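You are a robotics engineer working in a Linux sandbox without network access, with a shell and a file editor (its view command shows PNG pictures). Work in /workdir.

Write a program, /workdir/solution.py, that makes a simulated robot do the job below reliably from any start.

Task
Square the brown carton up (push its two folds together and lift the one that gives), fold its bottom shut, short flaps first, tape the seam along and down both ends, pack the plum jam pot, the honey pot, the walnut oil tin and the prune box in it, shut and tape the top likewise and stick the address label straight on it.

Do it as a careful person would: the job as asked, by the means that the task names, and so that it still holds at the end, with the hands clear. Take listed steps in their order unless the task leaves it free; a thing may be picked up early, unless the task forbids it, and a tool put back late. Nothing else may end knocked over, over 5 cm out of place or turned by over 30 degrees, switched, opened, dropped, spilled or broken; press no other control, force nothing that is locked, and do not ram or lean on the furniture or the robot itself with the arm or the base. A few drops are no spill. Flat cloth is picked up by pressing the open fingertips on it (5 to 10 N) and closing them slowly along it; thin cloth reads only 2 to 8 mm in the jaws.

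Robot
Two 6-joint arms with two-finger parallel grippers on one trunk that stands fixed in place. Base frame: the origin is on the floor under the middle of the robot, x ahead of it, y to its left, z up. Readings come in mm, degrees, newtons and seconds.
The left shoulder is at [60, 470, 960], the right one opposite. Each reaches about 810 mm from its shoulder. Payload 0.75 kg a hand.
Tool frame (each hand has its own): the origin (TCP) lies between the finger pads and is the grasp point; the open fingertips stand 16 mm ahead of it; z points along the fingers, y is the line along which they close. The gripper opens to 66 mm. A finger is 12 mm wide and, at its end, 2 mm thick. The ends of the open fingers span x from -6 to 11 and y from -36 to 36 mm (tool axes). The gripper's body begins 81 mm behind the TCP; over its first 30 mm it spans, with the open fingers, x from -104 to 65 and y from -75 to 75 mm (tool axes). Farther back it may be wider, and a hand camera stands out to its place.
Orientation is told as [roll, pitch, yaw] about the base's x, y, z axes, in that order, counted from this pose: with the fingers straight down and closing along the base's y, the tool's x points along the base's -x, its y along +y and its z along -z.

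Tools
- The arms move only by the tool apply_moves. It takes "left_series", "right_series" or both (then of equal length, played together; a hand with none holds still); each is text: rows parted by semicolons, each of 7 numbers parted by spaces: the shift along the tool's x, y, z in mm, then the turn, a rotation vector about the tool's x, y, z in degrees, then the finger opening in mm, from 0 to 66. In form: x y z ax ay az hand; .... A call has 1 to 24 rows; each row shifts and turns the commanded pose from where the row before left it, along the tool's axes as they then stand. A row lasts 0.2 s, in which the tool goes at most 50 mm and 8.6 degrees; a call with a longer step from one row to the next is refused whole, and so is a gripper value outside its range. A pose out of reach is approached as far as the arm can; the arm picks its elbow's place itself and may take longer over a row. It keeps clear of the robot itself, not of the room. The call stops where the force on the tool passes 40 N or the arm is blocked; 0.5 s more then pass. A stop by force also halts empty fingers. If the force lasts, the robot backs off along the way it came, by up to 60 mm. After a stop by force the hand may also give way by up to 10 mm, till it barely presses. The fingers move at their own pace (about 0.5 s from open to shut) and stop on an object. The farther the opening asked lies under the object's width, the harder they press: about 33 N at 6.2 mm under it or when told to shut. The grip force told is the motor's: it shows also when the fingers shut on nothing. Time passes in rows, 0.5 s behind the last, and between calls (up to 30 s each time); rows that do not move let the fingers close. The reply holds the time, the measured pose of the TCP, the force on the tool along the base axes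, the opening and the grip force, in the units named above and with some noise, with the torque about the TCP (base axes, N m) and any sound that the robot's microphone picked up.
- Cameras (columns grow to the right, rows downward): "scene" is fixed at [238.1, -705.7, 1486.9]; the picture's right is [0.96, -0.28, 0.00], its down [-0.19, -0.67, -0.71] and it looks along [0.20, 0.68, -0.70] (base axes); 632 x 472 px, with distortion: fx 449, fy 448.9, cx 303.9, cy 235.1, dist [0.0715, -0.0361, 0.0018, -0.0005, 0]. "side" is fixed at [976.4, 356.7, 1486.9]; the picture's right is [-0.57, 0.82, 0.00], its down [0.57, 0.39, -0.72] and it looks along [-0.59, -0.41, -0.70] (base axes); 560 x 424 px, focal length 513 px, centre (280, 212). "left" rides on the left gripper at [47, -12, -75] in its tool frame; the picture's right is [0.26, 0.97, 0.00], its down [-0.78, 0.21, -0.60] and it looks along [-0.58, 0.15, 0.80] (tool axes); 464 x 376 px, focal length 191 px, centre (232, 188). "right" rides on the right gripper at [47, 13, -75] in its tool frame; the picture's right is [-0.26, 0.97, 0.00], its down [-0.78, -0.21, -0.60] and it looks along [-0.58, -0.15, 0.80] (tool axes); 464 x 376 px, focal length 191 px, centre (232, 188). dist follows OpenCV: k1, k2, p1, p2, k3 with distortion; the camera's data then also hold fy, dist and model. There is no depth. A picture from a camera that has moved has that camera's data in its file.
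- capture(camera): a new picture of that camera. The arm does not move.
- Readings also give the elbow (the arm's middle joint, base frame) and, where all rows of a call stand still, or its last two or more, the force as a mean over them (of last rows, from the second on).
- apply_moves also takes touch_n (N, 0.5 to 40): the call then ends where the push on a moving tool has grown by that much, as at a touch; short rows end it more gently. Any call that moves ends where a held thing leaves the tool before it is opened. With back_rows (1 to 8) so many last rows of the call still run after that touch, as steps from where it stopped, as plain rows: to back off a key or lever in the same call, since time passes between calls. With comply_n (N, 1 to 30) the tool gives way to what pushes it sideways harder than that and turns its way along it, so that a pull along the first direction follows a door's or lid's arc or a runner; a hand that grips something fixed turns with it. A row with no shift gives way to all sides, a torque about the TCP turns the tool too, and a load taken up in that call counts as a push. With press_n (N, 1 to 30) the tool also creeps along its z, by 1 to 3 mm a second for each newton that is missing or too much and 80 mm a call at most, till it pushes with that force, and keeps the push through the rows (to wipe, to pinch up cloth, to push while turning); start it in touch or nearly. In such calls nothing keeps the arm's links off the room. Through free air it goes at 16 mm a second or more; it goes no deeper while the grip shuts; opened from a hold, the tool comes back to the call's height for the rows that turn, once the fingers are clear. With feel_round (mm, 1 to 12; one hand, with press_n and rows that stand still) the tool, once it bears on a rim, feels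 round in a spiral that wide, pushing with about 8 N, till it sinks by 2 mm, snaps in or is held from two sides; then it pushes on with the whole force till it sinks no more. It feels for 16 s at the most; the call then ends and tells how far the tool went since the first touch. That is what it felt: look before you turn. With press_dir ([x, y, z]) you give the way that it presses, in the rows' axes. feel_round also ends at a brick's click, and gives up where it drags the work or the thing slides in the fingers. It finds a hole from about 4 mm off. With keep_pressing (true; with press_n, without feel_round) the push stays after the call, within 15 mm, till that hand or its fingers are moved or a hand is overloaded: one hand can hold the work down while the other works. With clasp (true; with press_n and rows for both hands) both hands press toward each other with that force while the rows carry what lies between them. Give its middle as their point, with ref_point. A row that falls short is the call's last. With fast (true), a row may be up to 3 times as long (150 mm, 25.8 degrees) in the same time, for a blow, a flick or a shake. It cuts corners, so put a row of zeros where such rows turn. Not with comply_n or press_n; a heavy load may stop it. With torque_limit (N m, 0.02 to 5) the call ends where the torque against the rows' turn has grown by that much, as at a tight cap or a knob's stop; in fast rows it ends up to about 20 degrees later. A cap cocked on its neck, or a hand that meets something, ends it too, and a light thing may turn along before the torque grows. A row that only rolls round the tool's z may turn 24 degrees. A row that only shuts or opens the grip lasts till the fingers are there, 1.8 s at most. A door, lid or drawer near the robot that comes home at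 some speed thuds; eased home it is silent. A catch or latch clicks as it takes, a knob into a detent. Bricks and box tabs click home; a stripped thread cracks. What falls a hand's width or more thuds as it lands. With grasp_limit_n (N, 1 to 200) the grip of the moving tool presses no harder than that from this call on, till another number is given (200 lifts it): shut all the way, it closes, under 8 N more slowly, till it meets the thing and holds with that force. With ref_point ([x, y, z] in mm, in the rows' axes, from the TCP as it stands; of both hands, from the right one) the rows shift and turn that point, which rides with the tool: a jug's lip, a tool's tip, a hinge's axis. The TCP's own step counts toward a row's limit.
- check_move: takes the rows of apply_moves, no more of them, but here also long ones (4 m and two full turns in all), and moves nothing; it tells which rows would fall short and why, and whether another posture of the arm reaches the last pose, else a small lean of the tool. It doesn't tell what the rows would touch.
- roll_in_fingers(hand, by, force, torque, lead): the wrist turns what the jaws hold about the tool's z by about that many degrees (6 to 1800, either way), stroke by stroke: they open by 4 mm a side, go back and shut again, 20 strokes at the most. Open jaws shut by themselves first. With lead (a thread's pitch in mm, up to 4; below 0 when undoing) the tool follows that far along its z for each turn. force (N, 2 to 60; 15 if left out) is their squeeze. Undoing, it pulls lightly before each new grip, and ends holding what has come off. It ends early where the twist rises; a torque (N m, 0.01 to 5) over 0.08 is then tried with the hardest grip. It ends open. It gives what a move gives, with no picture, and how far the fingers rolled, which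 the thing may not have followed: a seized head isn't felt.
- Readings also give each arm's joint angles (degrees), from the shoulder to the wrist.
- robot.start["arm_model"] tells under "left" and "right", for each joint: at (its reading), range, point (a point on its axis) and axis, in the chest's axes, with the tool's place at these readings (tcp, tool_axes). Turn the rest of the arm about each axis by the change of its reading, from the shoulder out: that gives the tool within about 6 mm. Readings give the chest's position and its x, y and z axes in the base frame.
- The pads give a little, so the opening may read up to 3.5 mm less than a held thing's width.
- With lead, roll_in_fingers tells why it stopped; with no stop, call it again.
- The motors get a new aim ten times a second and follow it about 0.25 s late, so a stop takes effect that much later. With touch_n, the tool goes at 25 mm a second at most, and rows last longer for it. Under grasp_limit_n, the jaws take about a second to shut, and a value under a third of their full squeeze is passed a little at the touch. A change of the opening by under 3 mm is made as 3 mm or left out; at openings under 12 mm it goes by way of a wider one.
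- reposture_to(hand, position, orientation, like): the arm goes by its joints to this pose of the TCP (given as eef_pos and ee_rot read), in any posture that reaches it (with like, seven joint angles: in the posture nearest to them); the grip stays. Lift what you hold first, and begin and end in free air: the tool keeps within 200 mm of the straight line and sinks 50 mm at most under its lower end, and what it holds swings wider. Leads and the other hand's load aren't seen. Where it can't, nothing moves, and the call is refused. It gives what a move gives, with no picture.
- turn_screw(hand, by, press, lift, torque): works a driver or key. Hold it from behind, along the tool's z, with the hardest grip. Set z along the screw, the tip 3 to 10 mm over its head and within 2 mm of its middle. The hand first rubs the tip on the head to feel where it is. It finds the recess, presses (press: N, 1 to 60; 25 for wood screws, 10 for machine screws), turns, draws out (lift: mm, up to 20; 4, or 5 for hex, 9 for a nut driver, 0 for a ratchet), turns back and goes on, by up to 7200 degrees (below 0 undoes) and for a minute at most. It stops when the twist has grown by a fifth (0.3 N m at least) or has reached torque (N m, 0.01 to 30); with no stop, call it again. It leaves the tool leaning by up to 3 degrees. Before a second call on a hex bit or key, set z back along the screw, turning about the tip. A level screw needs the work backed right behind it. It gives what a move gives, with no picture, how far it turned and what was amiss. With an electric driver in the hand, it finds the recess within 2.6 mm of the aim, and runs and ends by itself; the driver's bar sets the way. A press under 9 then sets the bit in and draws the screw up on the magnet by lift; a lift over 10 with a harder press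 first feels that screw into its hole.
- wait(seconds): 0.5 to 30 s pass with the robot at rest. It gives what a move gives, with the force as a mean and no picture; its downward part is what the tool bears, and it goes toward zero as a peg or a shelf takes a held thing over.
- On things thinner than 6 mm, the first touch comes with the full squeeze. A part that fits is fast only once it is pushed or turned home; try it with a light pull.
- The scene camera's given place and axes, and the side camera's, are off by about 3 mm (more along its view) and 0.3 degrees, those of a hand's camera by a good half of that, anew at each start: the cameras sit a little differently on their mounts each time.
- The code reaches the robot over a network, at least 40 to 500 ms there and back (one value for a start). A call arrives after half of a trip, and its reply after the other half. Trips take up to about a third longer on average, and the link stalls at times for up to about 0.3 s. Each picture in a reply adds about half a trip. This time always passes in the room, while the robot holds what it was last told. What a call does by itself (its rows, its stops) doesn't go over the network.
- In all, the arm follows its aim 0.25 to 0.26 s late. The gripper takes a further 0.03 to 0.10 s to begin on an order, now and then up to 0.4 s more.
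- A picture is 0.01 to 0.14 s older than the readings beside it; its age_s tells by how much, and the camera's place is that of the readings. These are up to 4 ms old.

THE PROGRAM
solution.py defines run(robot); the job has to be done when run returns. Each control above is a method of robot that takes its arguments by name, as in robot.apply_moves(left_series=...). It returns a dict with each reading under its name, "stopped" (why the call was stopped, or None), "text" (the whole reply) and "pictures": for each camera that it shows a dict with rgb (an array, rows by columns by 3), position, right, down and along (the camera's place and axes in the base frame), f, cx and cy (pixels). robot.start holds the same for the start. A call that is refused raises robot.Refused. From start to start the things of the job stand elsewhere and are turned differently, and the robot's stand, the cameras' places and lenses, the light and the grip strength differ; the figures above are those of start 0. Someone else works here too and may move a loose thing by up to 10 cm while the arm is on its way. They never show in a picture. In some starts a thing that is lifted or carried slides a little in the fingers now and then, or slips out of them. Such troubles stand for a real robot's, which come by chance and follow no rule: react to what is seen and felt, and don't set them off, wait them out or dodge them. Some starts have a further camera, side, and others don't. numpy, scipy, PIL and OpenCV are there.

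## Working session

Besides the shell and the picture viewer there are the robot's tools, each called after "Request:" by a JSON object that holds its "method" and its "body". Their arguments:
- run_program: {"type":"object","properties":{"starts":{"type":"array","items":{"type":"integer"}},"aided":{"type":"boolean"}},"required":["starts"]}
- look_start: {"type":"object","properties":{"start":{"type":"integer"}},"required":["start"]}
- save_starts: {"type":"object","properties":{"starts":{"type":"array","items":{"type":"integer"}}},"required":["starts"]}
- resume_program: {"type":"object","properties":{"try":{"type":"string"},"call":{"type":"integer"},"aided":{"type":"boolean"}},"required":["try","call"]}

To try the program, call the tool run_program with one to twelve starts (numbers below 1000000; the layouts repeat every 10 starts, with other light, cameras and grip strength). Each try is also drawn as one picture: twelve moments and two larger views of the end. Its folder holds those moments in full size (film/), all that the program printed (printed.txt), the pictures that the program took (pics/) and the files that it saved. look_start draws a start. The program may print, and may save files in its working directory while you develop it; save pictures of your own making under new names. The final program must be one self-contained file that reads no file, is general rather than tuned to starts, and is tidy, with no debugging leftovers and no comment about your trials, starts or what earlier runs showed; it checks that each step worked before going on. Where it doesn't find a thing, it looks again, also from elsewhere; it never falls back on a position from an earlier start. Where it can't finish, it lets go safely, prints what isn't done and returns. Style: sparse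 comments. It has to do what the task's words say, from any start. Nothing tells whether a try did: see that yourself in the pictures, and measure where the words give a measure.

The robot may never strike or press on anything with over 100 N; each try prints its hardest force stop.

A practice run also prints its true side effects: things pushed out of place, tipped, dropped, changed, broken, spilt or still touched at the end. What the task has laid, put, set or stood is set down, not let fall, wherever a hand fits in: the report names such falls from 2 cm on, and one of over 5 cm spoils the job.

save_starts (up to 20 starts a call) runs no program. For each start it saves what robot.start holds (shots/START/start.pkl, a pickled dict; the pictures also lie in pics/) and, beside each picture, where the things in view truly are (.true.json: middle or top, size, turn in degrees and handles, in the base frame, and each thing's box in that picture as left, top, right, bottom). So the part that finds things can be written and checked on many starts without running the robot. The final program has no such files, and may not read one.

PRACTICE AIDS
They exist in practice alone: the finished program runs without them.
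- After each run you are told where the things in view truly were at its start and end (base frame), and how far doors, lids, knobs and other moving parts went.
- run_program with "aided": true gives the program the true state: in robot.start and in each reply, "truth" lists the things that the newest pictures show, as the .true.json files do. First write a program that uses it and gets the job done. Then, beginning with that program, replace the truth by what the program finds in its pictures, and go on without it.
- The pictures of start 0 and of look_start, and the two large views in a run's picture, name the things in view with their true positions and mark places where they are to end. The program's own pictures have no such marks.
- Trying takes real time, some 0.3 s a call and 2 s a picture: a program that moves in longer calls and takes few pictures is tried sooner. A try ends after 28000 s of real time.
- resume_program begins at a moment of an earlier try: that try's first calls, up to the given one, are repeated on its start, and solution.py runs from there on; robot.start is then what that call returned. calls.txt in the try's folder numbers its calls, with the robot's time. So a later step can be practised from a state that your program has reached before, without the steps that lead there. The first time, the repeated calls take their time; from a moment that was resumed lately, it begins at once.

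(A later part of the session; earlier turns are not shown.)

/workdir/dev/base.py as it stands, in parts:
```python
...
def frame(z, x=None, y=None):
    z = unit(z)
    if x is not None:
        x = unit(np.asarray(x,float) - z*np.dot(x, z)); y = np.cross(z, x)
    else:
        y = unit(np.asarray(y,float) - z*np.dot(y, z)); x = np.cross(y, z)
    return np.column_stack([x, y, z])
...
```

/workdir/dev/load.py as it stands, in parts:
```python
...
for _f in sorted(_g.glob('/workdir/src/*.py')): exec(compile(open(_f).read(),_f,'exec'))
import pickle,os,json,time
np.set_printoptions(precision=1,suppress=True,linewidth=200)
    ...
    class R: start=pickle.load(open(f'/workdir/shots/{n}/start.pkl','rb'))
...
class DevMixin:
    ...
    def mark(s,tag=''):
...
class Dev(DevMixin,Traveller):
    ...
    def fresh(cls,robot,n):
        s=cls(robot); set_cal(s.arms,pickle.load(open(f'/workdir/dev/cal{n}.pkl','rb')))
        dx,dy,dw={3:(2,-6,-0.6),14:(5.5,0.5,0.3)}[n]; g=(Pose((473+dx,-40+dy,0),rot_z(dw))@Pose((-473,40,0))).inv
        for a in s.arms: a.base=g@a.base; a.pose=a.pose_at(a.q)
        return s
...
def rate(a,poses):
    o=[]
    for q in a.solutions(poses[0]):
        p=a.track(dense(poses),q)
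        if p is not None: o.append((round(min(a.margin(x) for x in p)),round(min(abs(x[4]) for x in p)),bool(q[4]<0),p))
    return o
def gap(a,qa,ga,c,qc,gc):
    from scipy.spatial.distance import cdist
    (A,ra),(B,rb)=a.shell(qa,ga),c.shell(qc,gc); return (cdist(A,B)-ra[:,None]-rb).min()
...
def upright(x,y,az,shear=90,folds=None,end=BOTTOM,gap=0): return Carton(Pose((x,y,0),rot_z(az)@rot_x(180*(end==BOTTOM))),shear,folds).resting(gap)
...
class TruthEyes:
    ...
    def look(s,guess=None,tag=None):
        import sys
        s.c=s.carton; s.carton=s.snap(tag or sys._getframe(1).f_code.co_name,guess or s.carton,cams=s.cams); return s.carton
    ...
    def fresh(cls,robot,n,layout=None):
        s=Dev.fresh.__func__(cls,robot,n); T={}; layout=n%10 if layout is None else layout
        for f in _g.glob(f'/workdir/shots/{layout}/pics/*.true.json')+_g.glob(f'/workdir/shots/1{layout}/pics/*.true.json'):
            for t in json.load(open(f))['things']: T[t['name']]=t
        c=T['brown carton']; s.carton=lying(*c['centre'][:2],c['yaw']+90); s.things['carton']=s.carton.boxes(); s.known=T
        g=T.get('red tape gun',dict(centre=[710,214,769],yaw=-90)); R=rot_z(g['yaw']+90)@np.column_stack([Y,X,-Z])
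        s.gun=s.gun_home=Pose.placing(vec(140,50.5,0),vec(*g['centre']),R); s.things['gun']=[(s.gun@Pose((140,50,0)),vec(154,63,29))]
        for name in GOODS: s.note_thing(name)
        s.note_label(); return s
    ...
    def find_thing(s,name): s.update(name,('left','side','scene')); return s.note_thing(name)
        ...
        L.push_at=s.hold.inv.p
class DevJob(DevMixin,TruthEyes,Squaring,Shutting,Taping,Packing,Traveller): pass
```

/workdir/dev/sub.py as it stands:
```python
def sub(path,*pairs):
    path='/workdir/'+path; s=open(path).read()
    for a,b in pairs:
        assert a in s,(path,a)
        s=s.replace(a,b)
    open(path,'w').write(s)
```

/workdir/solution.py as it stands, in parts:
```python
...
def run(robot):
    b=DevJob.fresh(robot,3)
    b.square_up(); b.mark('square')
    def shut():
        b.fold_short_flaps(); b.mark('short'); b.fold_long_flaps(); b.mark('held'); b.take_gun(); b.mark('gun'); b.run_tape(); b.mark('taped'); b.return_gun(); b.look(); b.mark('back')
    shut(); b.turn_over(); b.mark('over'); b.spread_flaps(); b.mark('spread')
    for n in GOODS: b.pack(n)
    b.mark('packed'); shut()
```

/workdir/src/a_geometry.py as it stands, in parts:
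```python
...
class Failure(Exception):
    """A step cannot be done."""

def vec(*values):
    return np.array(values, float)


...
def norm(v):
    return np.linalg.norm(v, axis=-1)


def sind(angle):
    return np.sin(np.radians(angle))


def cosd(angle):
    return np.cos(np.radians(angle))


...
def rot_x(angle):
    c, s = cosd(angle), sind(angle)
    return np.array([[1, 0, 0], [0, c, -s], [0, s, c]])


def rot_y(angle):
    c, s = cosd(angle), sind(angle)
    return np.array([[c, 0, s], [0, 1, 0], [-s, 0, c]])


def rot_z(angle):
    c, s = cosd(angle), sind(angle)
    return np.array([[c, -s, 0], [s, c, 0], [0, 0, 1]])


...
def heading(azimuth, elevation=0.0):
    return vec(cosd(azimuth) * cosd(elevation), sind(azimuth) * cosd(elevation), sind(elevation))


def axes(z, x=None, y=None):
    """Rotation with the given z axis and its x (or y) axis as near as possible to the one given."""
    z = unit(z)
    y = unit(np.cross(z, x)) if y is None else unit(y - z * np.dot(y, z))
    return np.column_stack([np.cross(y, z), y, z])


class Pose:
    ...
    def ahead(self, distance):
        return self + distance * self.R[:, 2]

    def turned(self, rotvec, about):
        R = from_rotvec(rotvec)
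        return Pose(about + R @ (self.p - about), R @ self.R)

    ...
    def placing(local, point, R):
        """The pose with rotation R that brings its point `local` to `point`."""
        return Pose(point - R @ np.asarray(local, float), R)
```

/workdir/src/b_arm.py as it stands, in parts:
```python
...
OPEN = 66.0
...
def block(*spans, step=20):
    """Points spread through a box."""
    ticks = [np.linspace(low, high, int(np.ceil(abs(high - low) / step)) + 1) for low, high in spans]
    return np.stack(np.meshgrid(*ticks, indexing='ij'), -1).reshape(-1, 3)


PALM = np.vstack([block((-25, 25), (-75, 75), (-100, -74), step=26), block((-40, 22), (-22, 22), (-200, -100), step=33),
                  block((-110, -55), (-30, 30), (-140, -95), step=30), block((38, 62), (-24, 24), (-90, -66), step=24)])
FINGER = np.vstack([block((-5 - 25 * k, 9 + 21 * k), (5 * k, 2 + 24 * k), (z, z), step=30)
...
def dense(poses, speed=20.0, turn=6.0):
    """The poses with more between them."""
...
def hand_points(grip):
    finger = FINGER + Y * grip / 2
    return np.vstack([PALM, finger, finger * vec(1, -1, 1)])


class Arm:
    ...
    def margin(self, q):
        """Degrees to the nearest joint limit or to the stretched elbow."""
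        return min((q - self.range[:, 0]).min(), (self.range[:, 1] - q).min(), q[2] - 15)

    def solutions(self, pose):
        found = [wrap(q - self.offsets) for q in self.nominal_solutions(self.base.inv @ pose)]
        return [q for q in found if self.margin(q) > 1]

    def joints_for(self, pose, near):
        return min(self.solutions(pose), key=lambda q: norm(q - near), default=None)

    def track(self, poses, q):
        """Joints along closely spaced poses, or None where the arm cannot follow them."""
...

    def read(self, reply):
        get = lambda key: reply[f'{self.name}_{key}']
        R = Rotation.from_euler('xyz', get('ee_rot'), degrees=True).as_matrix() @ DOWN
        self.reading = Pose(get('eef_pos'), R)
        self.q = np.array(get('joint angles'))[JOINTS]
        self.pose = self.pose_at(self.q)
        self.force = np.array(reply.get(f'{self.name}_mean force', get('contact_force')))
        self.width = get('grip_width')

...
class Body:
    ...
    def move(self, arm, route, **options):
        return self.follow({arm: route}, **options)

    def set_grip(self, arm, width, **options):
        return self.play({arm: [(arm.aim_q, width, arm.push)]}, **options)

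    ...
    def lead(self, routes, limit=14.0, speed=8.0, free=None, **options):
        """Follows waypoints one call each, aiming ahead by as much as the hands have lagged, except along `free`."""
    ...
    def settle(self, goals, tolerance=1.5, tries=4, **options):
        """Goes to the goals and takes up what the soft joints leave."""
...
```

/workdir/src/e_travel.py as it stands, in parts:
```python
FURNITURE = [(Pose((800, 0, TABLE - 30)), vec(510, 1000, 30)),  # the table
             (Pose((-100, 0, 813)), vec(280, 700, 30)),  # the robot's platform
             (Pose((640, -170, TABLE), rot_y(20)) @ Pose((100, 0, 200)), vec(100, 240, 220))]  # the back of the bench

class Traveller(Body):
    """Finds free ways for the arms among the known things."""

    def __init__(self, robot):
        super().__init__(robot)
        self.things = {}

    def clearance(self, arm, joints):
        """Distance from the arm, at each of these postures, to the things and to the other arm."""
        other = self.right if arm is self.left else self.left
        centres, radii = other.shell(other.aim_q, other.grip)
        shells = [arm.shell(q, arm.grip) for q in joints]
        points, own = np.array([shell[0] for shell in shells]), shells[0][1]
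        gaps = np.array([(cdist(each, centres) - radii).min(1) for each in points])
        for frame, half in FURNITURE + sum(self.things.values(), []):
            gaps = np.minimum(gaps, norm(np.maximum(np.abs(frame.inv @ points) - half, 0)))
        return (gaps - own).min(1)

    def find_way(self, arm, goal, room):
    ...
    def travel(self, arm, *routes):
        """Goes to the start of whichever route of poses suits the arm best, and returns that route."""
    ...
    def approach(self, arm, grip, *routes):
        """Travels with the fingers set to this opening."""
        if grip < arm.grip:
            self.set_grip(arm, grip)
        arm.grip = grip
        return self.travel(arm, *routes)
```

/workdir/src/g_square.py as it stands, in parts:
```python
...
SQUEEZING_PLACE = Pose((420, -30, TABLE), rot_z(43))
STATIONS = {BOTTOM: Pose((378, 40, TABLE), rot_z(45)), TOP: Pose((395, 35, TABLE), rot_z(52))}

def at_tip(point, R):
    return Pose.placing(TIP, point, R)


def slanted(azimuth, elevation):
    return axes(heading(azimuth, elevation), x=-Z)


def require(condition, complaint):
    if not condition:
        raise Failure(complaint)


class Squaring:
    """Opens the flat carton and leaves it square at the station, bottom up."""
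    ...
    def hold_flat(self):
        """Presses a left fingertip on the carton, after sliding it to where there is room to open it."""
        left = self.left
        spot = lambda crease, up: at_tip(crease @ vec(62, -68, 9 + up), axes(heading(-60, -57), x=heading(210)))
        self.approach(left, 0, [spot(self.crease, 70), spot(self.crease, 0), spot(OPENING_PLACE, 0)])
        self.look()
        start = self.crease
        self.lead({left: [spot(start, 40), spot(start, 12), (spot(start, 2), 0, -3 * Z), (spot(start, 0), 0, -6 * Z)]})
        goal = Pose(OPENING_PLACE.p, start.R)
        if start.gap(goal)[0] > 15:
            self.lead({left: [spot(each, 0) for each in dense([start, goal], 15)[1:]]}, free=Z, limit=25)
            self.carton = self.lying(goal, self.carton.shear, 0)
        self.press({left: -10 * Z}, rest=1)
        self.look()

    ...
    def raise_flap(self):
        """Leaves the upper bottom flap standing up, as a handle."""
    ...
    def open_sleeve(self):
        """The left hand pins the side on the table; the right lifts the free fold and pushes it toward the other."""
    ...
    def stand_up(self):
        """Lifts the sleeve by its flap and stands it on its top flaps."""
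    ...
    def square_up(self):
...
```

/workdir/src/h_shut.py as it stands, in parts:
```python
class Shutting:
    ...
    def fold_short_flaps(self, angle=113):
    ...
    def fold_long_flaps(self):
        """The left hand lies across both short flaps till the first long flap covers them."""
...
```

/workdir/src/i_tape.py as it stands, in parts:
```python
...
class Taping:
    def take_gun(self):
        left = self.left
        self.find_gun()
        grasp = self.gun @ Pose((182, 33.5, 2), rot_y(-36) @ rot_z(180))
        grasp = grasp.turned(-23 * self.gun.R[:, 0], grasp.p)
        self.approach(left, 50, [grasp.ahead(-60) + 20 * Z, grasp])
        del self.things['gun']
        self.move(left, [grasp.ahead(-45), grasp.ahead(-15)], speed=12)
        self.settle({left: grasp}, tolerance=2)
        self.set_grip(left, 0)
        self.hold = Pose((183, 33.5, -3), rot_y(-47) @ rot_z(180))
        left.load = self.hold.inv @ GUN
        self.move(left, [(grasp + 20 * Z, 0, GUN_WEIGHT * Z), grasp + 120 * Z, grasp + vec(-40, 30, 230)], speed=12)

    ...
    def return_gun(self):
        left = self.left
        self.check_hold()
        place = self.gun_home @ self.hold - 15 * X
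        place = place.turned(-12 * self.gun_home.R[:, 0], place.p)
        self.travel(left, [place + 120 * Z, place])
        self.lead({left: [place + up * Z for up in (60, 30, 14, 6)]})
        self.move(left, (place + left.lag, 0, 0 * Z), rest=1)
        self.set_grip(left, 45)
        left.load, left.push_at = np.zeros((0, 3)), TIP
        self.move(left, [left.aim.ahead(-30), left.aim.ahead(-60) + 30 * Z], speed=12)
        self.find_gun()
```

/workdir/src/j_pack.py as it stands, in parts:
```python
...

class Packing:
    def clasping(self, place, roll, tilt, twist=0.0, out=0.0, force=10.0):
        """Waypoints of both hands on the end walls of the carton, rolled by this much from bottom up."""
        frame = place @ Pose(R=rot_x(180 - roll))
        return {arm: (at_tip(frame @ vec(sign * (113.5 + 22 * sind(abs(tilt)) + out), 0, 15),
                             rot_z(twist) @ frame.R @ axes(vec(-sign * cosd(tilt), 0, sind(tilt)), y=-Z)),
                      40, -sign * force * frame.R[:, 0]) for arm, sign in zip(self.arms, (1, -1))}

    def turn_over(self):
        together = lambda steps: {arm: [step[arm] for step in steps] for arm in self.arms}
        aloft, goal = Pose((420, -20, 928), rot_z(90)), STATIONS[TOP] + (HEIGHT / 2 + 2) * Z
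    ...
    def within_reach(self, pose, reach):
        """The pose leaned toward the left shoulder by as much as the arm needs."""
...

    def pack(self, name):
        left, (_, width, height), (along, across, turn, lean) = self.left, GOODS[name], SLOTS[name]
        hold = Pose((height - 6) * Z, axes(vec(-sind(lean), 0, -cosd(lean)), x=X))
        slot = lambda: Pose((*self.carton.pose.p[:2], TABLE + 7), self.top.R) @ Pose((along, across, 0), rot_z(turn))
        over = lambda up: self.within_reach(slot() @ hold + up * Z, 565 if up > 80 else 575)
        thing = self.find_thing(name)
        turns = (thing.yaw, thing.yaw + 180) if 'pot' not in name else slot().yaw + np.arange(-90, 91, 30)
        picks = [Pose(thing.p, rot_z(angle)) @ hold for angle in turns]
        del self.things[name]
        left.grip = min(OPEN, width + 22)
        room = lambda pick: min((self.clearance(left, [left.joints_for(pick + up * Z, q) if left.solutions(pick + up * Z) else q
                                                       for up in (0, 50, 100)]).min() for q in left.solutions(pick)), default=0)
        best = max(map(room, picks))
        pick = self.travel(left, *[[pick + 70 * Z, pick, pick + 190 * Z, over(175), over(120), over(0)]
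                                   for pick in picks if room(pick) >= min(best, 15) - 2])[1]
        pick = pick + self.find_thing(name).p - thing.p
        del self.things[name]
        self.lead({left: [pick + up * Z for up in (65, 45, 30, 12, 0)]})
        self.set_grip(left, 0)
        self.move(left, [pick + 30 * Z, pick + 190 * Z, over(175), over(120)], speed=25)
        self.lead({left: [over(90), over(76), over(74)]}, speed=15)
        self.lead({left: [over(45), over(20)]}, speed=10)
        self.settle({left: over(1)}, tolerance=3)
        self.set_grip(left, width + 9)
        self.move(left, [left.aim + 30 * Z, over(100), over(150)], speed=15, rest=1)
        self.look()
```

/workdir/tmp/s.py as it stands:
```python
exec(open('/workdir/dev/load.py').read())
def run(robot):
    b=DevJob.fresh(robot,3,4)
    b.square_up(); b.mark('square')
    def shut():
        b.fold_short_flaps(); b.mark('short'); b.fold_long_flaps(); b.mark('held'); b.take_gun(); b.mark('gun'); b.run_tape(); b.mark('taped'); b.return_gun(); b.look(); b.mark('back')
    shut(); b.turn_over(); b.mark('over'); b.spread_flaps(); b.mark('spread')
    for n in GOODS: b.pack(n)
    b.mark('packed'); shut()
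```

```bash
cd /workdir; python - <<'E'
exec(open('/workdir/dev/sub.py').read())
sub('src/b_arm.py',("""PALM = np.vstack([block((-25, 25), (-75, 75), (-100, -74), step=26), block((-40, 22), (-22, 22), (-200, -100), step=33),
                  block((-110, -55), (-30, 30), (-140, -95), step=30), block((38, 62), (-24, 24), (-90, -66), step=24)])""",
"""PALM = np.vstack([block((-25, 25), (-75, 75), (-105, -80), step=26), block((-40, 22), (-22, 22), (-200, -100), step=33),
                  block((-106, -55), (-30, 30), (-140, -95), step=30), block((38, 64), (-24, 24), (-96, -70), step=26)])"""))
sub('src/e_travel.py',("""class Traveller(Body):""",'''def distance(points, boxes):
    """How far each point is from the nearest box."""
    return np.min([norm(np.maximum(np.abs(frame.inv @ points) - half, 0)) for frame, half in boxes], axis=0)


class Traveller(Body):'''),
("""        for frame, half in FURNITURE + sum(self.things.values(), []):
            gaps = np.minimum(gaps, norm(np.maximum(np.abs(frame.inv @ points) - half, 0)))
        return (gaps - own).min(1)
""","""        return (np.minimum(gaps, distance(points, FURNITURE + self.boxes)) - own).min(1)

    @property
    def boxes(self):
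        return sum(self.things.values(), [])

    def roomy(self, arm, poses, enough, lift=0):
        \"\"\"Those of the poses within easy reach that leave the hand enough room, or else the most.\"\"\"
        poses = [pose for pose in poses if any(q[2] > 46 and arm.margin(q) > 4 for q in arm.solutions(pose))]
        require(poses, f'the {arm.name} hand cannot reach so far')
        points = np.vstack([hand_points(arm.grip), arm.load])
        rooms = [min(enough, distance(pose @ points + np.linspace(0 * Z, lift * Z, 5)[:, None], self.boxes).min()) for pose in poses]
        return [pose for pose, room in zip(poses, rooms) if room > max(rooms) - 1.5]
"""))
sub('src/g_square.py',('''def require(condition, complaint):
    if not condition:
        raise Failure(complaint)


''',''),("vec(62, -68, 9 + up), axes(heading(-60, -57), x=heading(210))","vec(58, -60, 9 + up), axes(heading(-58, -55), x=heading(212))"))
sub('src/a_geometry.py',('''def vec(*values):''','''def require(condition, complaint):
    if not condition:
        raise Failure(complaint)


def vec(*values):'''))
sub('src/i_tape.py',("""        grasp = self.gun @ Pose((182, 33.5, 2), rot_y(-36) @ rot_z(180))
        grasp = grasp.turned(-23 * self.gun.R[:, 0], grasp.p)
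        self.approach(left, 50, [grasp.ahead(-60) + 20 * Z, grasp])
        del self.things['gun']
""","""        left.grip = 44
        grasp = self.roomy(left, self.gun_grasps(), 22)[0]
        self.travel(left, [grasp.ahead(-60) + 20 * Z, grasp])
        del self.things['gun']
"""),("""    def take_gun(self):""","""    def gun_grasps(self):
        return [self.gun @ Pose((182, 33.5, -1), rot_x(-lean) @ rot_y(-slant) @ rot_z(180))
                for slant in (36, 29, 22) for lean in (18, 15, 21, 12, 24, 9)]

    def take_gun(self):"""),
("""        place = self.gun_home @ self.hold - 15 * X
        place = place.turned(-12 * self.gun_home.R[:, 0], place.p)
""","""        home = self.gun_home
        places = [home @ Pose(-shift * Y, rot_z(-turn)) @ Pose(self.hold.p, rot_x(-lean) @ self.hold.R)
                  for lean in range(6, 28, 3) for turn in (0, 3, 6) for shift in (0, 8, 16)]
        place = self.roomy(left, places, 16)[0]
"""))
sub('src/j_pack.py',("""        room = lambda pick: min((self.clearance(left, [left.joints_for(pick + up * Z, q) if left.solutions(pick + up * Z) else q
                                                       for up in (0, 50, 100)]).min() for q in left.solutions(pick)), default=0)
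        best = max(map(room, picks))
""",""),("for pick in picks if room(pick) >= min(best, 15) - 2])[1]","for pick in self.roomy(left, picks, 15, 120)])[1]"))
sub('dev/load.py',("""        g=T.get('red tape gun',dict(centre=[710,214,769],yaw=-90)); R=rot_z(g['yaw']+90)@np.column_stack([Y,X,-Z])
        s.gun=s.gun_home=Pose.placing(vec(140,50.5,0),vec(*g['centre']),R);""","""        x,y,w={0:(724,195,5),5:(710,190,5),6:(703,182,0),7:(708,193,0),8:(708,175,-3),9:(690,187,4)}.get(layout,(692,186,0))
        s.gun=s.gun_home=Pose.placing(vec(103,60.5,0),vec(x-5,y-12,769),rot_z(w)@np.column_stack([Y,X,-Z]));"""))
s=open('dev/load.py').read()
s=s.replace("class DevJob(DevMixin,TruthEyes,Squaring,Shutting,Taping,Packing,Traveller): pass","""class DevJob(DevMixin,TruthEyes,Squaring,Shutting,Taping,Packing,Traveller):
    def roomy(s,arm,poses,enough,lift=0):
        o=super().roomy(arm,poses,enough,lift); pts=np.vstack([hand_points(arm.grip),arm.load])
        k=[i for i,p in enumerate(poses) if any(p is x for x in o)]; W=o[0]@pts+np.linspace(0*Z,lift*Z,5)[:,None]; d={n:distance(W,v).min() for n,v in s.things.items()}; n=min(d,key=d.get)
        print('   roomy',sys._getframe(1).f_code.co_name,k[:4],n,round(d[n])); return o""").replace("import pickle,os,json,time","import pickle,os,json,time,sys")
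open('dev/load.py','w').write(s)
sub('src/i_tape.py',("        left.grip = 44\n","        left.grip = 44\n        boxes = self.things.pop('gun')\n"),("        self.travel(left, [grasp.ahead(-60) + 20","        self.things['gun'] = boxes\n        self.travel(left, [grasp.ahead(-60) + 20"))
E
for l in 3 0 5 6 7 8 9 1 2 4; do sed "s/fresh(robot,3)/fresh(robot,3,$l)/" solution.py > tmp/s.py; echo layout $l; SOL=/workdir/tmp/s.py python dev/dry.py 3 -v 2>&1 | grep -E "Failure|Error|roomy|^hold_flat|^catch|^pack|dry ok" | tr -s ' ' | tr '\n' ';' ; echo; done
```

```text
layout 3
 roomy take_gun [0, 1, 2, 4] walnut oil tin 35; roomy return_gun [4, 5, 6, 7] prune box 27; roomy pack [2] carton 17; roomy pack [0, 1, 2, 3] prune box 30; roomy pack [1] carton 11; roomy pack [0, 1] gun 73;pack 72 50 61 15 35 34 58 3 77 77 <<; raise Failure(f'the {arm.name} arm finds no way to {np.round(poses[0].p)}');<run_path>.Failure: the left arm finds no way to [527. 210. 943.];
layout 0
 roomy take_gun [2, 4, 8, 10] plum jam pot 96; roomy return_gun [7, 8, 14, 15] plum jam pot 93; roomy pack [0] carton 6; roomy pack [0, 2, 3, 4] walnut oil tin 20; roomy pack [0, 1] carton 1; roomy pack [0, 1] carton 63;pack 72 50 61 15 35 33 58 3 77 77 <<; raise Failure(f'the {arm.name} arm finds no way to {np.round(poses[0].p)}');<run_path>.Failure: the left arm finds no way to [527. 210. 943.];
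layout 5
 roomy take_gun [1] walnut oil tin 13; roomy return_gun [4] walnut oil tin 16; roomy pack [2] carton 13; roomy pack [0, 2, 3, 4] prune box 52; roomy pack [1] gun 43; roomy pack [0, 1] carton 98;pack 69 50 61 15 35 36 58 3 77 77 <<; raise Failure(f'the {arm.name} arm finds no way to {np.round(poses[0].p)}');<run_path>.Failure: the left arm finds no way to [527. 210. 943.];
layout 6
 roomy take_gun [2, 4, 8, 10] prune box 39; roomy return_gun [7, 8, 14, 15] prune box 26; roomy pack [0, 1, 2, 3] walnut oil tin 23; roomy pack [0, 4, 5, 6] carton 17; roomy pack [0] carton 3; roomy pack [0, 1] gun 72;pack 72 50 61 6 35 38 58 3 77 77 <<; raise Failure(f'the {arm.name} arm finds no way to {np.round(poses[0].p)}');<run_path>.Failure: the left arm finds no way to [527. 210. 943.];
layout 7
 roomy take_gun [14] prune box 24; roomy return_gun [14, 15] prune box 15; roomy pack [1, 2] carton 11; roomy pack [0, 3, 4, 5] carton 24; roomy pack [0] carton 6; roomy pack [1] gun 29;pack 72 50 61 15 35 29 58 3 77 77 <<; raise Failure(f'the {arm.name} arm finds no way to {np.round(poses[0].p)}');<run_path>.Failure: the left arm finds no way to [527. 210. 943.];
layout 8
 roomy take_gun [16] prune box 14; roomy return_gun [17] prune box 16; roomy pack [3] honey pot 15; roomy pack [0, 1, 2, 3] walnut oil tin 44; roomy pack [0] carton 3; roomy pack [0] gun 8;pack 71 50 61 15 35 22 58 3 77 77 <<; raise Failure(f'the {arm.name} arm finds no way to {np.round(poses[0].p)}');<run_path>.Failure: the left arm finds no way to [527. 210. 943.];
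layout 9
 roomy take_gun [0, 1, 3, 5] walnut oil tin 22; roomy return_gun [1, 2, 3, 4] walnut oil tin 40; roomy pack [1, 3] carton 11; roomy pack [6] walnut oil tin 22; roomy pack [1] carton 23;pack 36 50 61 18 35 38 58 3 77 77 <<; for pick in self.roomy(left, picks, 15, 120)])[1]; raise Failure(f'the {arm.name} arm finds no way to {np.round(poses[0].p)}');<run_path>.Failure: the left arm finds no way to [532. 248. 864.];
layout 1
 roomy take_gun [1, 7, 13] walnut oil tin 23; roomy return_gun [20, 21, 28, 29] prune box 18; roomy pack [0, 1, 2, 3] honey pot 26; roomy pack [0, 3, 4, 5] carton 18; roomy pack [0, 1] carton 25; roomy pack [1] gun 30;pack 71 50 61 15 35 22 58 3 77 77 <<; raise Failure(f'the {arm.name} arm finds no way to {np.round(poses[0].p)}');<run_path>.Failure: the left arm finds no way to [527. 210. 943.];
layout 2
 roomy take_gun [1, 7, 13] plum jam pot 12; roomy return_gun [4] prune box 15; roomy pack [4, 5] carton 28; roomy pack [0, 1, 2, 3] walnut oil tin 53; roomy pack [0] carton 6; roomy pack [0] gun 28;pack 72 50 61 15 35 43 58 3 77 77 <<; raise Failure(f'the {arm.name} arm finds no way to {np.round(poses[0].p)}');<run_path>.Failure: the left arm finds no way to [527. 210. 943.];
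layout 4
 roomy take_gun [1, 6, 7, 13] prune box 23; roomy return_gun [20, 21, 29, 30] prune box 13; roomy pack [0, 2] carton 14; roomy pack [0, 1, 2, 3] carton 73; roomy pack [1] carton 6; roomy pack [0, 1] gun 24;pack 72 50 61 15 35 35 58 3 77 77 <<; raise Failure(f'the {arm.name} arm finds no way to {np.round(poses[0].p)}');<run_path>.Failure: the left arm finds no way to [527. 210. 943.];
```

```bash
cd /workdir; cat > tmp/pk.py <<'E'
exec(open('/workdir/dev/load.py').read())
rb=type('R',(),dict(start=pickle.load(open('/workdir/shots/3/start.pkl','rb'))))
def mk(lay,st):
    b=DevJob.fresh(rb,3,lay); b.carton=upright(*st,end=TOP,folds={(s,BOTTOM):90 for s in LONG+SHORT}|{(s,TOP):-37 for s in LONG+SHORT}); b.things['carton']=b.carton.boxes(); return b
b=mk(3,(398,26,53)); L=b.left
# placing options
for name,(u,v) in (('walnut oil tin',(70,0)),('walnut oil tin',(-70,0)),('prune box',(-62,0)),('prune box',(62,0)),('plum jam pot',(5,-44)),('honey pot',(5,44))):
    _,w,h=GOODS[name]; o=[]
    for turn in ((0,180) if 'pot' not in name else (85,270,-60,120)):
        for lean in (-20,-14,-8,0,8,14,20):
            hold=Pose((h-6)*Z,axes(vec(-sind(lean),0,-cosd(lean)),x=X)); slot=Pose((*b.carton.pose.p[:2],747),b.top.R)@Pose((u,v,0),rot_z(turn))
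            ps=[b.within_reach(slot@hold+up*Z,565 if up>80 else 575) for up in (175,120,80,40,0)]
            r=rate(L,ps); pts=dense_pts=np.vstack([hand_points(w+9),block((-25,25),(-75,75),(-81,-81),step=8),block((-106,-55),(-30,30),(-95,-95),step=8),block((38,64),(-24,24),(-70,-70),step=8)])
            d=min(distance(p@pts,b.things['carton']).min() for p in ps)
            if r and d>2: o.append((turn,lean,round(d),max(x[0] for x in r),round(ps[-1].gap(slot@hold)[1])))
    print(name,u,v,o)
E
python tmp/pk.py
```

```text
walnut oil tin 70 0 [(0, -20, 16, 15, 0), (0, -14, 19, 17, 0), (0, -8, 14, 18, 0), (180, 8, 10, 18, 0), (180, 14, 19, 17, 0), (180, 20, 16, 15, 0)]
walnut oil tin -70 0 [(0, 8, 10, 12, 0), (0, 14, 19, 14, 0), (0, 20, 16, 15, 0), (180, -20, 16, 15, 0), (180, -14, 19, 14, 0), (180, -8, 14, 12, 0), (180, 0, 2, 14, 4)]
prune box -62 0 [(0, 14, 7, 13, 0), (0, 20, 4, 14, 0), (180, -20, 4, 14, 0), (180, -14, 7, 13, 0), (180, -8, 8, 11, 0)]
prune box 62 0 [(0, -20, 4, 13, 0), (0, -14, 7, 15, 0), (0, -8, 8, 16, 0), (180, 14, 7, 15, 0), (180, 20, 4, 13, 0)]
plum jam pot 5 -44 [(85, -20, 4, 12, 28), (85, -14, 5, 12, 22), (85, -8, 5, 12, 16), (85, 0, 5, 12, 8), (85, 8, 6, 12, 0), (85, 14, 10, 17, 0), (85, 20, 14, 21, 0), (270, -14, 11, 11, 0), (270, -8, 6, 10, 0), (270, 0, 5, 8, 8), (270, 8, 4, 7, 16), (270, 14, 3, 5, 22)]
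honey pot 5 44 [(85, -20, 5, 13, 4), (85, -14, 9, 15, 0), (85, -8, 4, 20, 0), (270, 8, 7, 9, 0), (270, 14, 14, 9, 0), (270, 20, 17, 8, 2)]
```

```bash
cd /workdir; python - <<'E'
exec(open('/workdir/dev/sub.py').read())
sub('src/g_square.py',("Pose((395, 35, TABLE), rot_z(52))","Pose((397, 28, TABLE), rot_z(52))"))
s=open('src/j_pack.py').read()
s='''# Where each thing goes, along and across the seam, and the turns and leans with which the hand fits in there.
SLOTS = {'plum jam pot': (5, -44, [(85, 18)]), 'honey pot': (5, 44, [(90, -13)]),
         'walnut oil tin': (70, 0, [(180, 14), (0, -13)]), 'prune box': (-62, 0, [(0, 14), (180, -11)])}
'''+s[s.index('\n\nclass Packing'):s.index('    def pack(self')]+'''    def pack(self, name):
        left, (_, width, height), (along, across, ways) = self.left, GOODS[name], SLOTS[name]
        floor = lambda: Pose((*self.carton.pose.p[:2], TABLE + 7), self.top.R) @ Pose((along, across, 0))
        over = lambda place, up: self.within_reach(floor() @ place + up * Z, 565 if up > 80 else 575)
        thing, places = self.find_thing(name), {}
        for turn, lean in ways:
            hold = Pose((height - 6) * Z, axes(vec(-sind(lean), 0, -cosd(lean)), x=X))
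            for angle in floor().yaw + turn + np.arange(-120, 121, 20) if 'pot' in name else (thing.yaw, thing.yaw + 180):
                places[Pose(thing.p, rot_z(angle)) @ hold] = Pose(R=rot_z(turn)) @ hold
        del self.things[name]
        left.grip = min(OPEN, width + 22)
        route = lambda pick: [pick + 70 * Z, pick, pick + 190 * Z] + [over(places[pick], up) for up in (175, 120, 0)]
        picks = [pick for pick in places if left.can_follow(route(pick))]
        pick = self.travel(left, *map(route, self.roomy(left, picks, 18, 120)))[1]
        place = places[pick]
        pick = pick + self.find_thing(name).p - thing.p
        del self.things[name]
        self.lead({left: [pick + up * Z for up in (65, 45, 30, 12, 0)]})
        self.set_grip(left, 0)
        self.move(left, [pick + 30 * Z, pick + 190 * Z, over(place, 175)], speed=25)
        self.look()
        self.move(left, over(place, 120), speed=25)
        self.lead({left: [over(place, up) for up in (90, 76, 74)]}, speed=15)
        self.lead({left: [over(place, up) for up in (45, 20)]}, speed=10)
        self.settle({left: over(place, 1)}, tolerance=3)
        self.set_grip(left, width + 9)
        self.move(left, [left.aim + 30 * Z, over(place, 100), over(place, 150)], speed=15, rest=1)
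        self.look()

    def pack_all(self):
        self.travel(self.right, at_tip(vec(440, -190, 1010), slanted(100, -45)))
        for name in GOODS:
            self.pack(name)
'''
open('src/j_pack.py','w').write(s)
sub('src/b_arm.py',("    def read(self, reply):","""    def can_follow(self, route):
        poses = dense(route)
        return any(self.track(poses, q) for q in self.solutions(poses[0]))

    def read(self, reply):"""))
sub('solution.py',("    for n in GOODS: b.pack(n)\n","    b.pack_all()\n"))
E
for l in 3 0 5 6 7 8 9 1 2 4; do sed "s/fresh(robot,3)/fresh(robot,3,$l)/" solution.py > tmp/s.py; echo layout $l; SOL=/workdir/tmp/s.py python dev/dry.py 3 -v 2>&1 | grep -E "Failure|Error|roomy pack|^hold_flat|^catch|^pack|dry ok" | tr -s ' ' | tr '\n' ';' ; echo; done;  python dev/dry.py 3
```

```text
layout 3
 roomy pack [2, 4, 5, 6] carton 18; roomy pack [0, 1, 2, 3] prune box 45; roomy pack [1] carton 12; roomy pack [0, 1, 2] gun 73;pack 74 47 89 5 52 30 74 113 77 77 <<;dry ok 477 calls;
layout 0
 roomy pack [2] carton 13; roomy pack [0, 1, 2, 3] walnut oil tin 18; roomy pack [2] carton 5; roomy pack [0, 1, 2] carton 74;dry ok 475 calls;
layout 5
 roomy pack [4] carton 15; roomy pack [0, 1, 2, 5] prune box 57; roomy pack [0, 1] gun 43; roomy pack [0, 1, 2] carton 104;dry ok 478 calls;
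layout 6
 roomy pack [1, 2, 3, 4] walnut oil tin 22; roomy pack [0, 1, 2, 7] carton 36; roomy pack [0, 1, 2] carton 0; roomy pack [0, 1, 2] gun 72;pack 74 47 89 13 52 34 74 113 77 77 <<;dry ok 478 calls;
layout 7
 roomy pack [3] carton 14; roomy pack [0, 1, 2, 5] walnut oil tin 39; roomy pack [0] carton 6; roomy pack [0, 1] gun 29;pack 74 47 89 13 52 42 74 113 77 77 <<;dry ok 481 calls;
layout 8
 roomy pack [4, 6] carton 15; roomy pack [0, 1, 2, 3] walnut oil tin 50; roomy pack [0] carton 7; roomy pack [0, 1] gun 8;pack 74 47 89 13 52 35 74 113 77 77 <<;dry ok 482 calls;
layout 9
 roomy pack [3, 5, 6] carton 15; roomy pack [10, 11, 12] carton 21; roomy pack [0, 1] carton 12; roomy pack [0, 1, 2] carton 91;pack 73 47 89 13 52 31 74 113 77 77 <<;dry ok 478 calls;
layout 1
 roomy pack [0, 1, 2, 3] honey pot 22; roomy pack [0, 1, 6, 7] carton 31; roomy pack [0, 2] carton 22; roomy pack [1] gun 30;dry ok 477 calls;
layout 2
 roomy pack [4, 5, 6] gun 23; roomy pack [0, 1, 2, 3] walnut oil tin 53; roomy pack [0] carton 5; roomy pack [0, 2] gun 28;pack 74 47 89 13 52 42 74 113 77 77 <<;dry ok 477 calls;
layout 4
 roomy pack [2, 3, 4, 5] carton 24; roomy pack [0, 1, 2, 3] carton 98; roomy pack [0] carton 10; roomy pack [0, 1, 2] gun 42;dry ok 476 calls;
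step               calls  q2 L,R  margin   |q4|   gap  furniture
open_sleeve         31    73   79   14   37   12   17   24    2   75 <<
run_tape            37    49   69   33   30   12    8   18   52   77 <<
return_gun           9    47  116    4   62   65   18  277    0   77 <<
turn_over           17    48  116   12   41   71   15  226   77    5 <<
pack                74    47   89    5   52   30   74  113   77   77 <<
run_tape            37    52   65   30   20   12   10   18   29   77 <<
return_gun           8    47  119    4   58   65   21  256    0   77 <<
dry ok 477 calls
```

```bash
cd /workdir
cat > solution.py <<'E'
exec(open('/workdir/dev/load.py').read())
def run(robot):
    b=DevJob.fresh(robot,3)
    b.raise_flap(); b.mark('flap'); b.open_sleeve(); b.mark('open'); b.stand_up(); b.mark('stood')
    b.raise_flap=b.open_sleeve=b.stand_up=lambda:0
    b.square_up(); del b.raise_flap,b.open_sleeve,b.stand_up; b.mark('square')
    b.fold_short_flaps(); b.mark('short'); b.fold_long_flaps(); b.mark('held')
E
python dev/dry.py 3
```

```text
step               calls  q2 L,R  margin   |q4|   gap  furniture
open_sleeve         31    73   79   14   37   12   17   24    2   75 <<
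dry ok 177 calls
```

Request:
{"method": "run_program", "body": {"starts": [3], "aided": true}}

```text
start 3: the program crashed; ended at 55 s after 42 calls; force stops 0; side effects: none; picture: runs/065_start3/film.png
truly, at the start (base frame, mm): brown carton middle [473.0, 35.0, 742.0], turned -90.0 degrees; plum jam pot middle [407.0, 255.0, 771.0], turned -152.0 degrees; brown carton inside top [428.0, 35.0, 818.0], turned -90.0 degrees; honey pot middle [384.0, 364.0, 771.0], turned 133.0 degrees; walnut oil tin middle [505.0, 248.0, 770.0], turned 145.0 degrees; prune box middle [498.0, 345.0, 760.0], turned 54.0 degrees; address label middle [410.0, -340.0, 815.0], turned -90.0 degrees; brown carton back bottom flap middle [384.0, -115.0, 751.0], turned to 0.0 degrees (shut 90.0, open 0.0); brown carton left bottom flap middle [388.0, 70.0, 748.0], turned to 0.0 degrees (shut 90.0, open 0.0); brown carton right bottom flap middle [388.0, -150.0, 744.0], turned to -0.0 degrees (shut 90.0, open 0.0); brown carton front bottom flap middle [384.0, 35.0, 742.0], turned to 0.0 degrees (shut 90.0, open 0.0); brown carton left wall middle [473.0, 70.0, 748.0], turned to 2.0 degrees (shut 90.0, open 0.0); brown carton back wall middle [473.0, -115.0, 751.0], turned to 178.0 degrees (shut 90.0, open 0.0); brown carton right wall middle [473.0, -150.0, 744.0], turned to 2.0 degrees (shut 90.0, open 0.0); brown carton left top flap middle [558.0, 70.0, 748.0], turned to 0.0 degrees (shut 90.0, open 0.0); red tape gun middle [677.0, 211.0, 769.0], turned -90.0 degrees
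truly, at the end (base frame, mm): brown carton middle [487.0, 24.0, 742.0], turned -89.0 degrees; plum jam pot middle [407.0, 255.0, 771.0], turned -152.0 degrees; brown carton inside top [443.0, 23.0, 818.0], turned -89.0 degrees; honey pot middle [384.0, 364.0, 771.0], turned 133.0 degrees; walnut oil tin middle [505.0, 248.0, 770.0], turned 145.0 degrees; prune box middle [498.0, 345.0, 760.0], turned 54.0 degrees; address label middle [410.0, -340.0, 815.0], turned -90.0 degrees; brown carton right bottom flap middle [406.0, -162.0, 744.0], turned to -0.0 degrees (shut 90.0, open 0.0); brown carton back bottom flap middle [403.0, -127.0, 761.0], turned to -15.5 degrees (shut 90.0, open 0.0); brown carton left wall middle [487.0, 59.0, 748.0], turned to 2.0 degrees (shut 90.0, open 0.0); brown carton left bottom flap middle [402.0, 58.0, 748.0], turned to 0.1 degrees (shut 90.0, open 0.0); brown carton front bottom flap middle [399.0, 22.0, 742.0], turned to 0.1 degrees (shut 90.0, open 0.0); label feeder middle [436.0, -340.0, 777.0], turned -90.0 degrees; brown carton left top flap middle [572.0, 61.0, 749.0], turned to -0.9 degrees (shut 90.0, open 0.0); brown carton right wall middle [491.0, -161.0, 744.0], turned to 2.0 degrees (shut 90.0, open 0.0); brown carton back wall middle [490.0, -126.0, 751.0], turned to 178.0 degrees (shut 90.0, open 0.0)
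truly, parts that move: brown carton back bottom flap turns from 90 (shut) to 0 (open) degrees: 0 at the start, -34.6 to 0 on the way, -15.5 at the end; brown carton left bottom flap turns from 90 (shut) to 0 (open) degrees: 0 at the start, 0 to 0.1 on the way, 0.1 at the end; brown carton right bottom flap turns from 90 (shut) to 0 (open) degrees: -0 at the start, -0.1 to -0 on the way, -0 at the end; brown carton front bottom flap turns from 90 (shut) to 0 (open) degrees: 0 at the start, 0 to 0.1 on the way, 0.1 at the end; brown carton left wall turns from 90 (shut) to 0 (open) degrees: 2 at the start, 2 to 3.7 on the way, 2 at the end; brown carton back wall turns from 90 (shut) to 0 (open) degrees: 178 at the start, 176.3 to 178 on the way, 178 at the end; brown carton right wall turns from 90 (shut) to 0 (open) degrees: 2 at the start, 2 to 3.7 on the way, 2 at the end; brown carton left top flap turns from 90 (shut) to 0 (open) degrees: 0 at the start, -1 to 0 on the way, -0.9 at the end
hold_flat 3 p[473.  -40.  746.4] az90.0 up[1.0, -0.0, -0.0] sh2 
hold_flat 9 p[476.8 -44.  746.4] az90.0 up[1.0, 0.0, 0.0] sh2 
raise_flap 24 p[498.9 -32.2 748.8] az98.3 up[0.99, 0.15, -0.02] sh2 bb=-32
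raise_flap 35 p[488.8 -50.9 746.3] az91.1 up[1.0, 0.02, 0.0] sh2 bb=-16
MARK flap 36
  >> 39 None ["right hand out of reach, approached as far as the arm can: row 2 (row 2: the arm would meet the robot's body; "]
  >> 41 None ["right hand out of reach, approached as far as the arm can: row 1 (row 1: the arm would meet the robot's body; "]
Traceback (most recent call last):
  File "solution.py", line 4, in run
    b.raise_flap(); b.mark('flap'); b.open_sleeve(); b.mark('open'); b.stand_up(); b.mark('stood')
                                    ~~~~~~~~~~~~~^^
  File "/workdir/src/g_square.py", line 108, in open_sleeve
    self.take_flap(right, self.by_back_flap)
    ~~~~~~~~~~~~~~^^^^^^^^^^^^^^^^^^^^^^^^^^
  File "/workdir/src/g_square.py", line 37, in take_flap
    self.approach(arm, grip, [grasp(self.carton).ahead(-60), grasp(self.carton)])
    ~~~~~~~~~~~~~^^^^^^^^^^^^^^^^^^^^^^^^^^^^^^^^^^^^^^^^^^^^^^^^^^^^^^^^^^^^^^^^
  File "/workdir/src/e_travel.py", line 101, in approach
    return self.travel(arm, *routes)
           ~~~~~~~~~~~^^^^^^^^^^^^^^
  File "/workdir/src/e_travel.py", line 92, in travel
    raise Failure(f'the {arm.name} arm was stopped on its way')
<run_path>.Failure: the right arm was stopped on its way
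```

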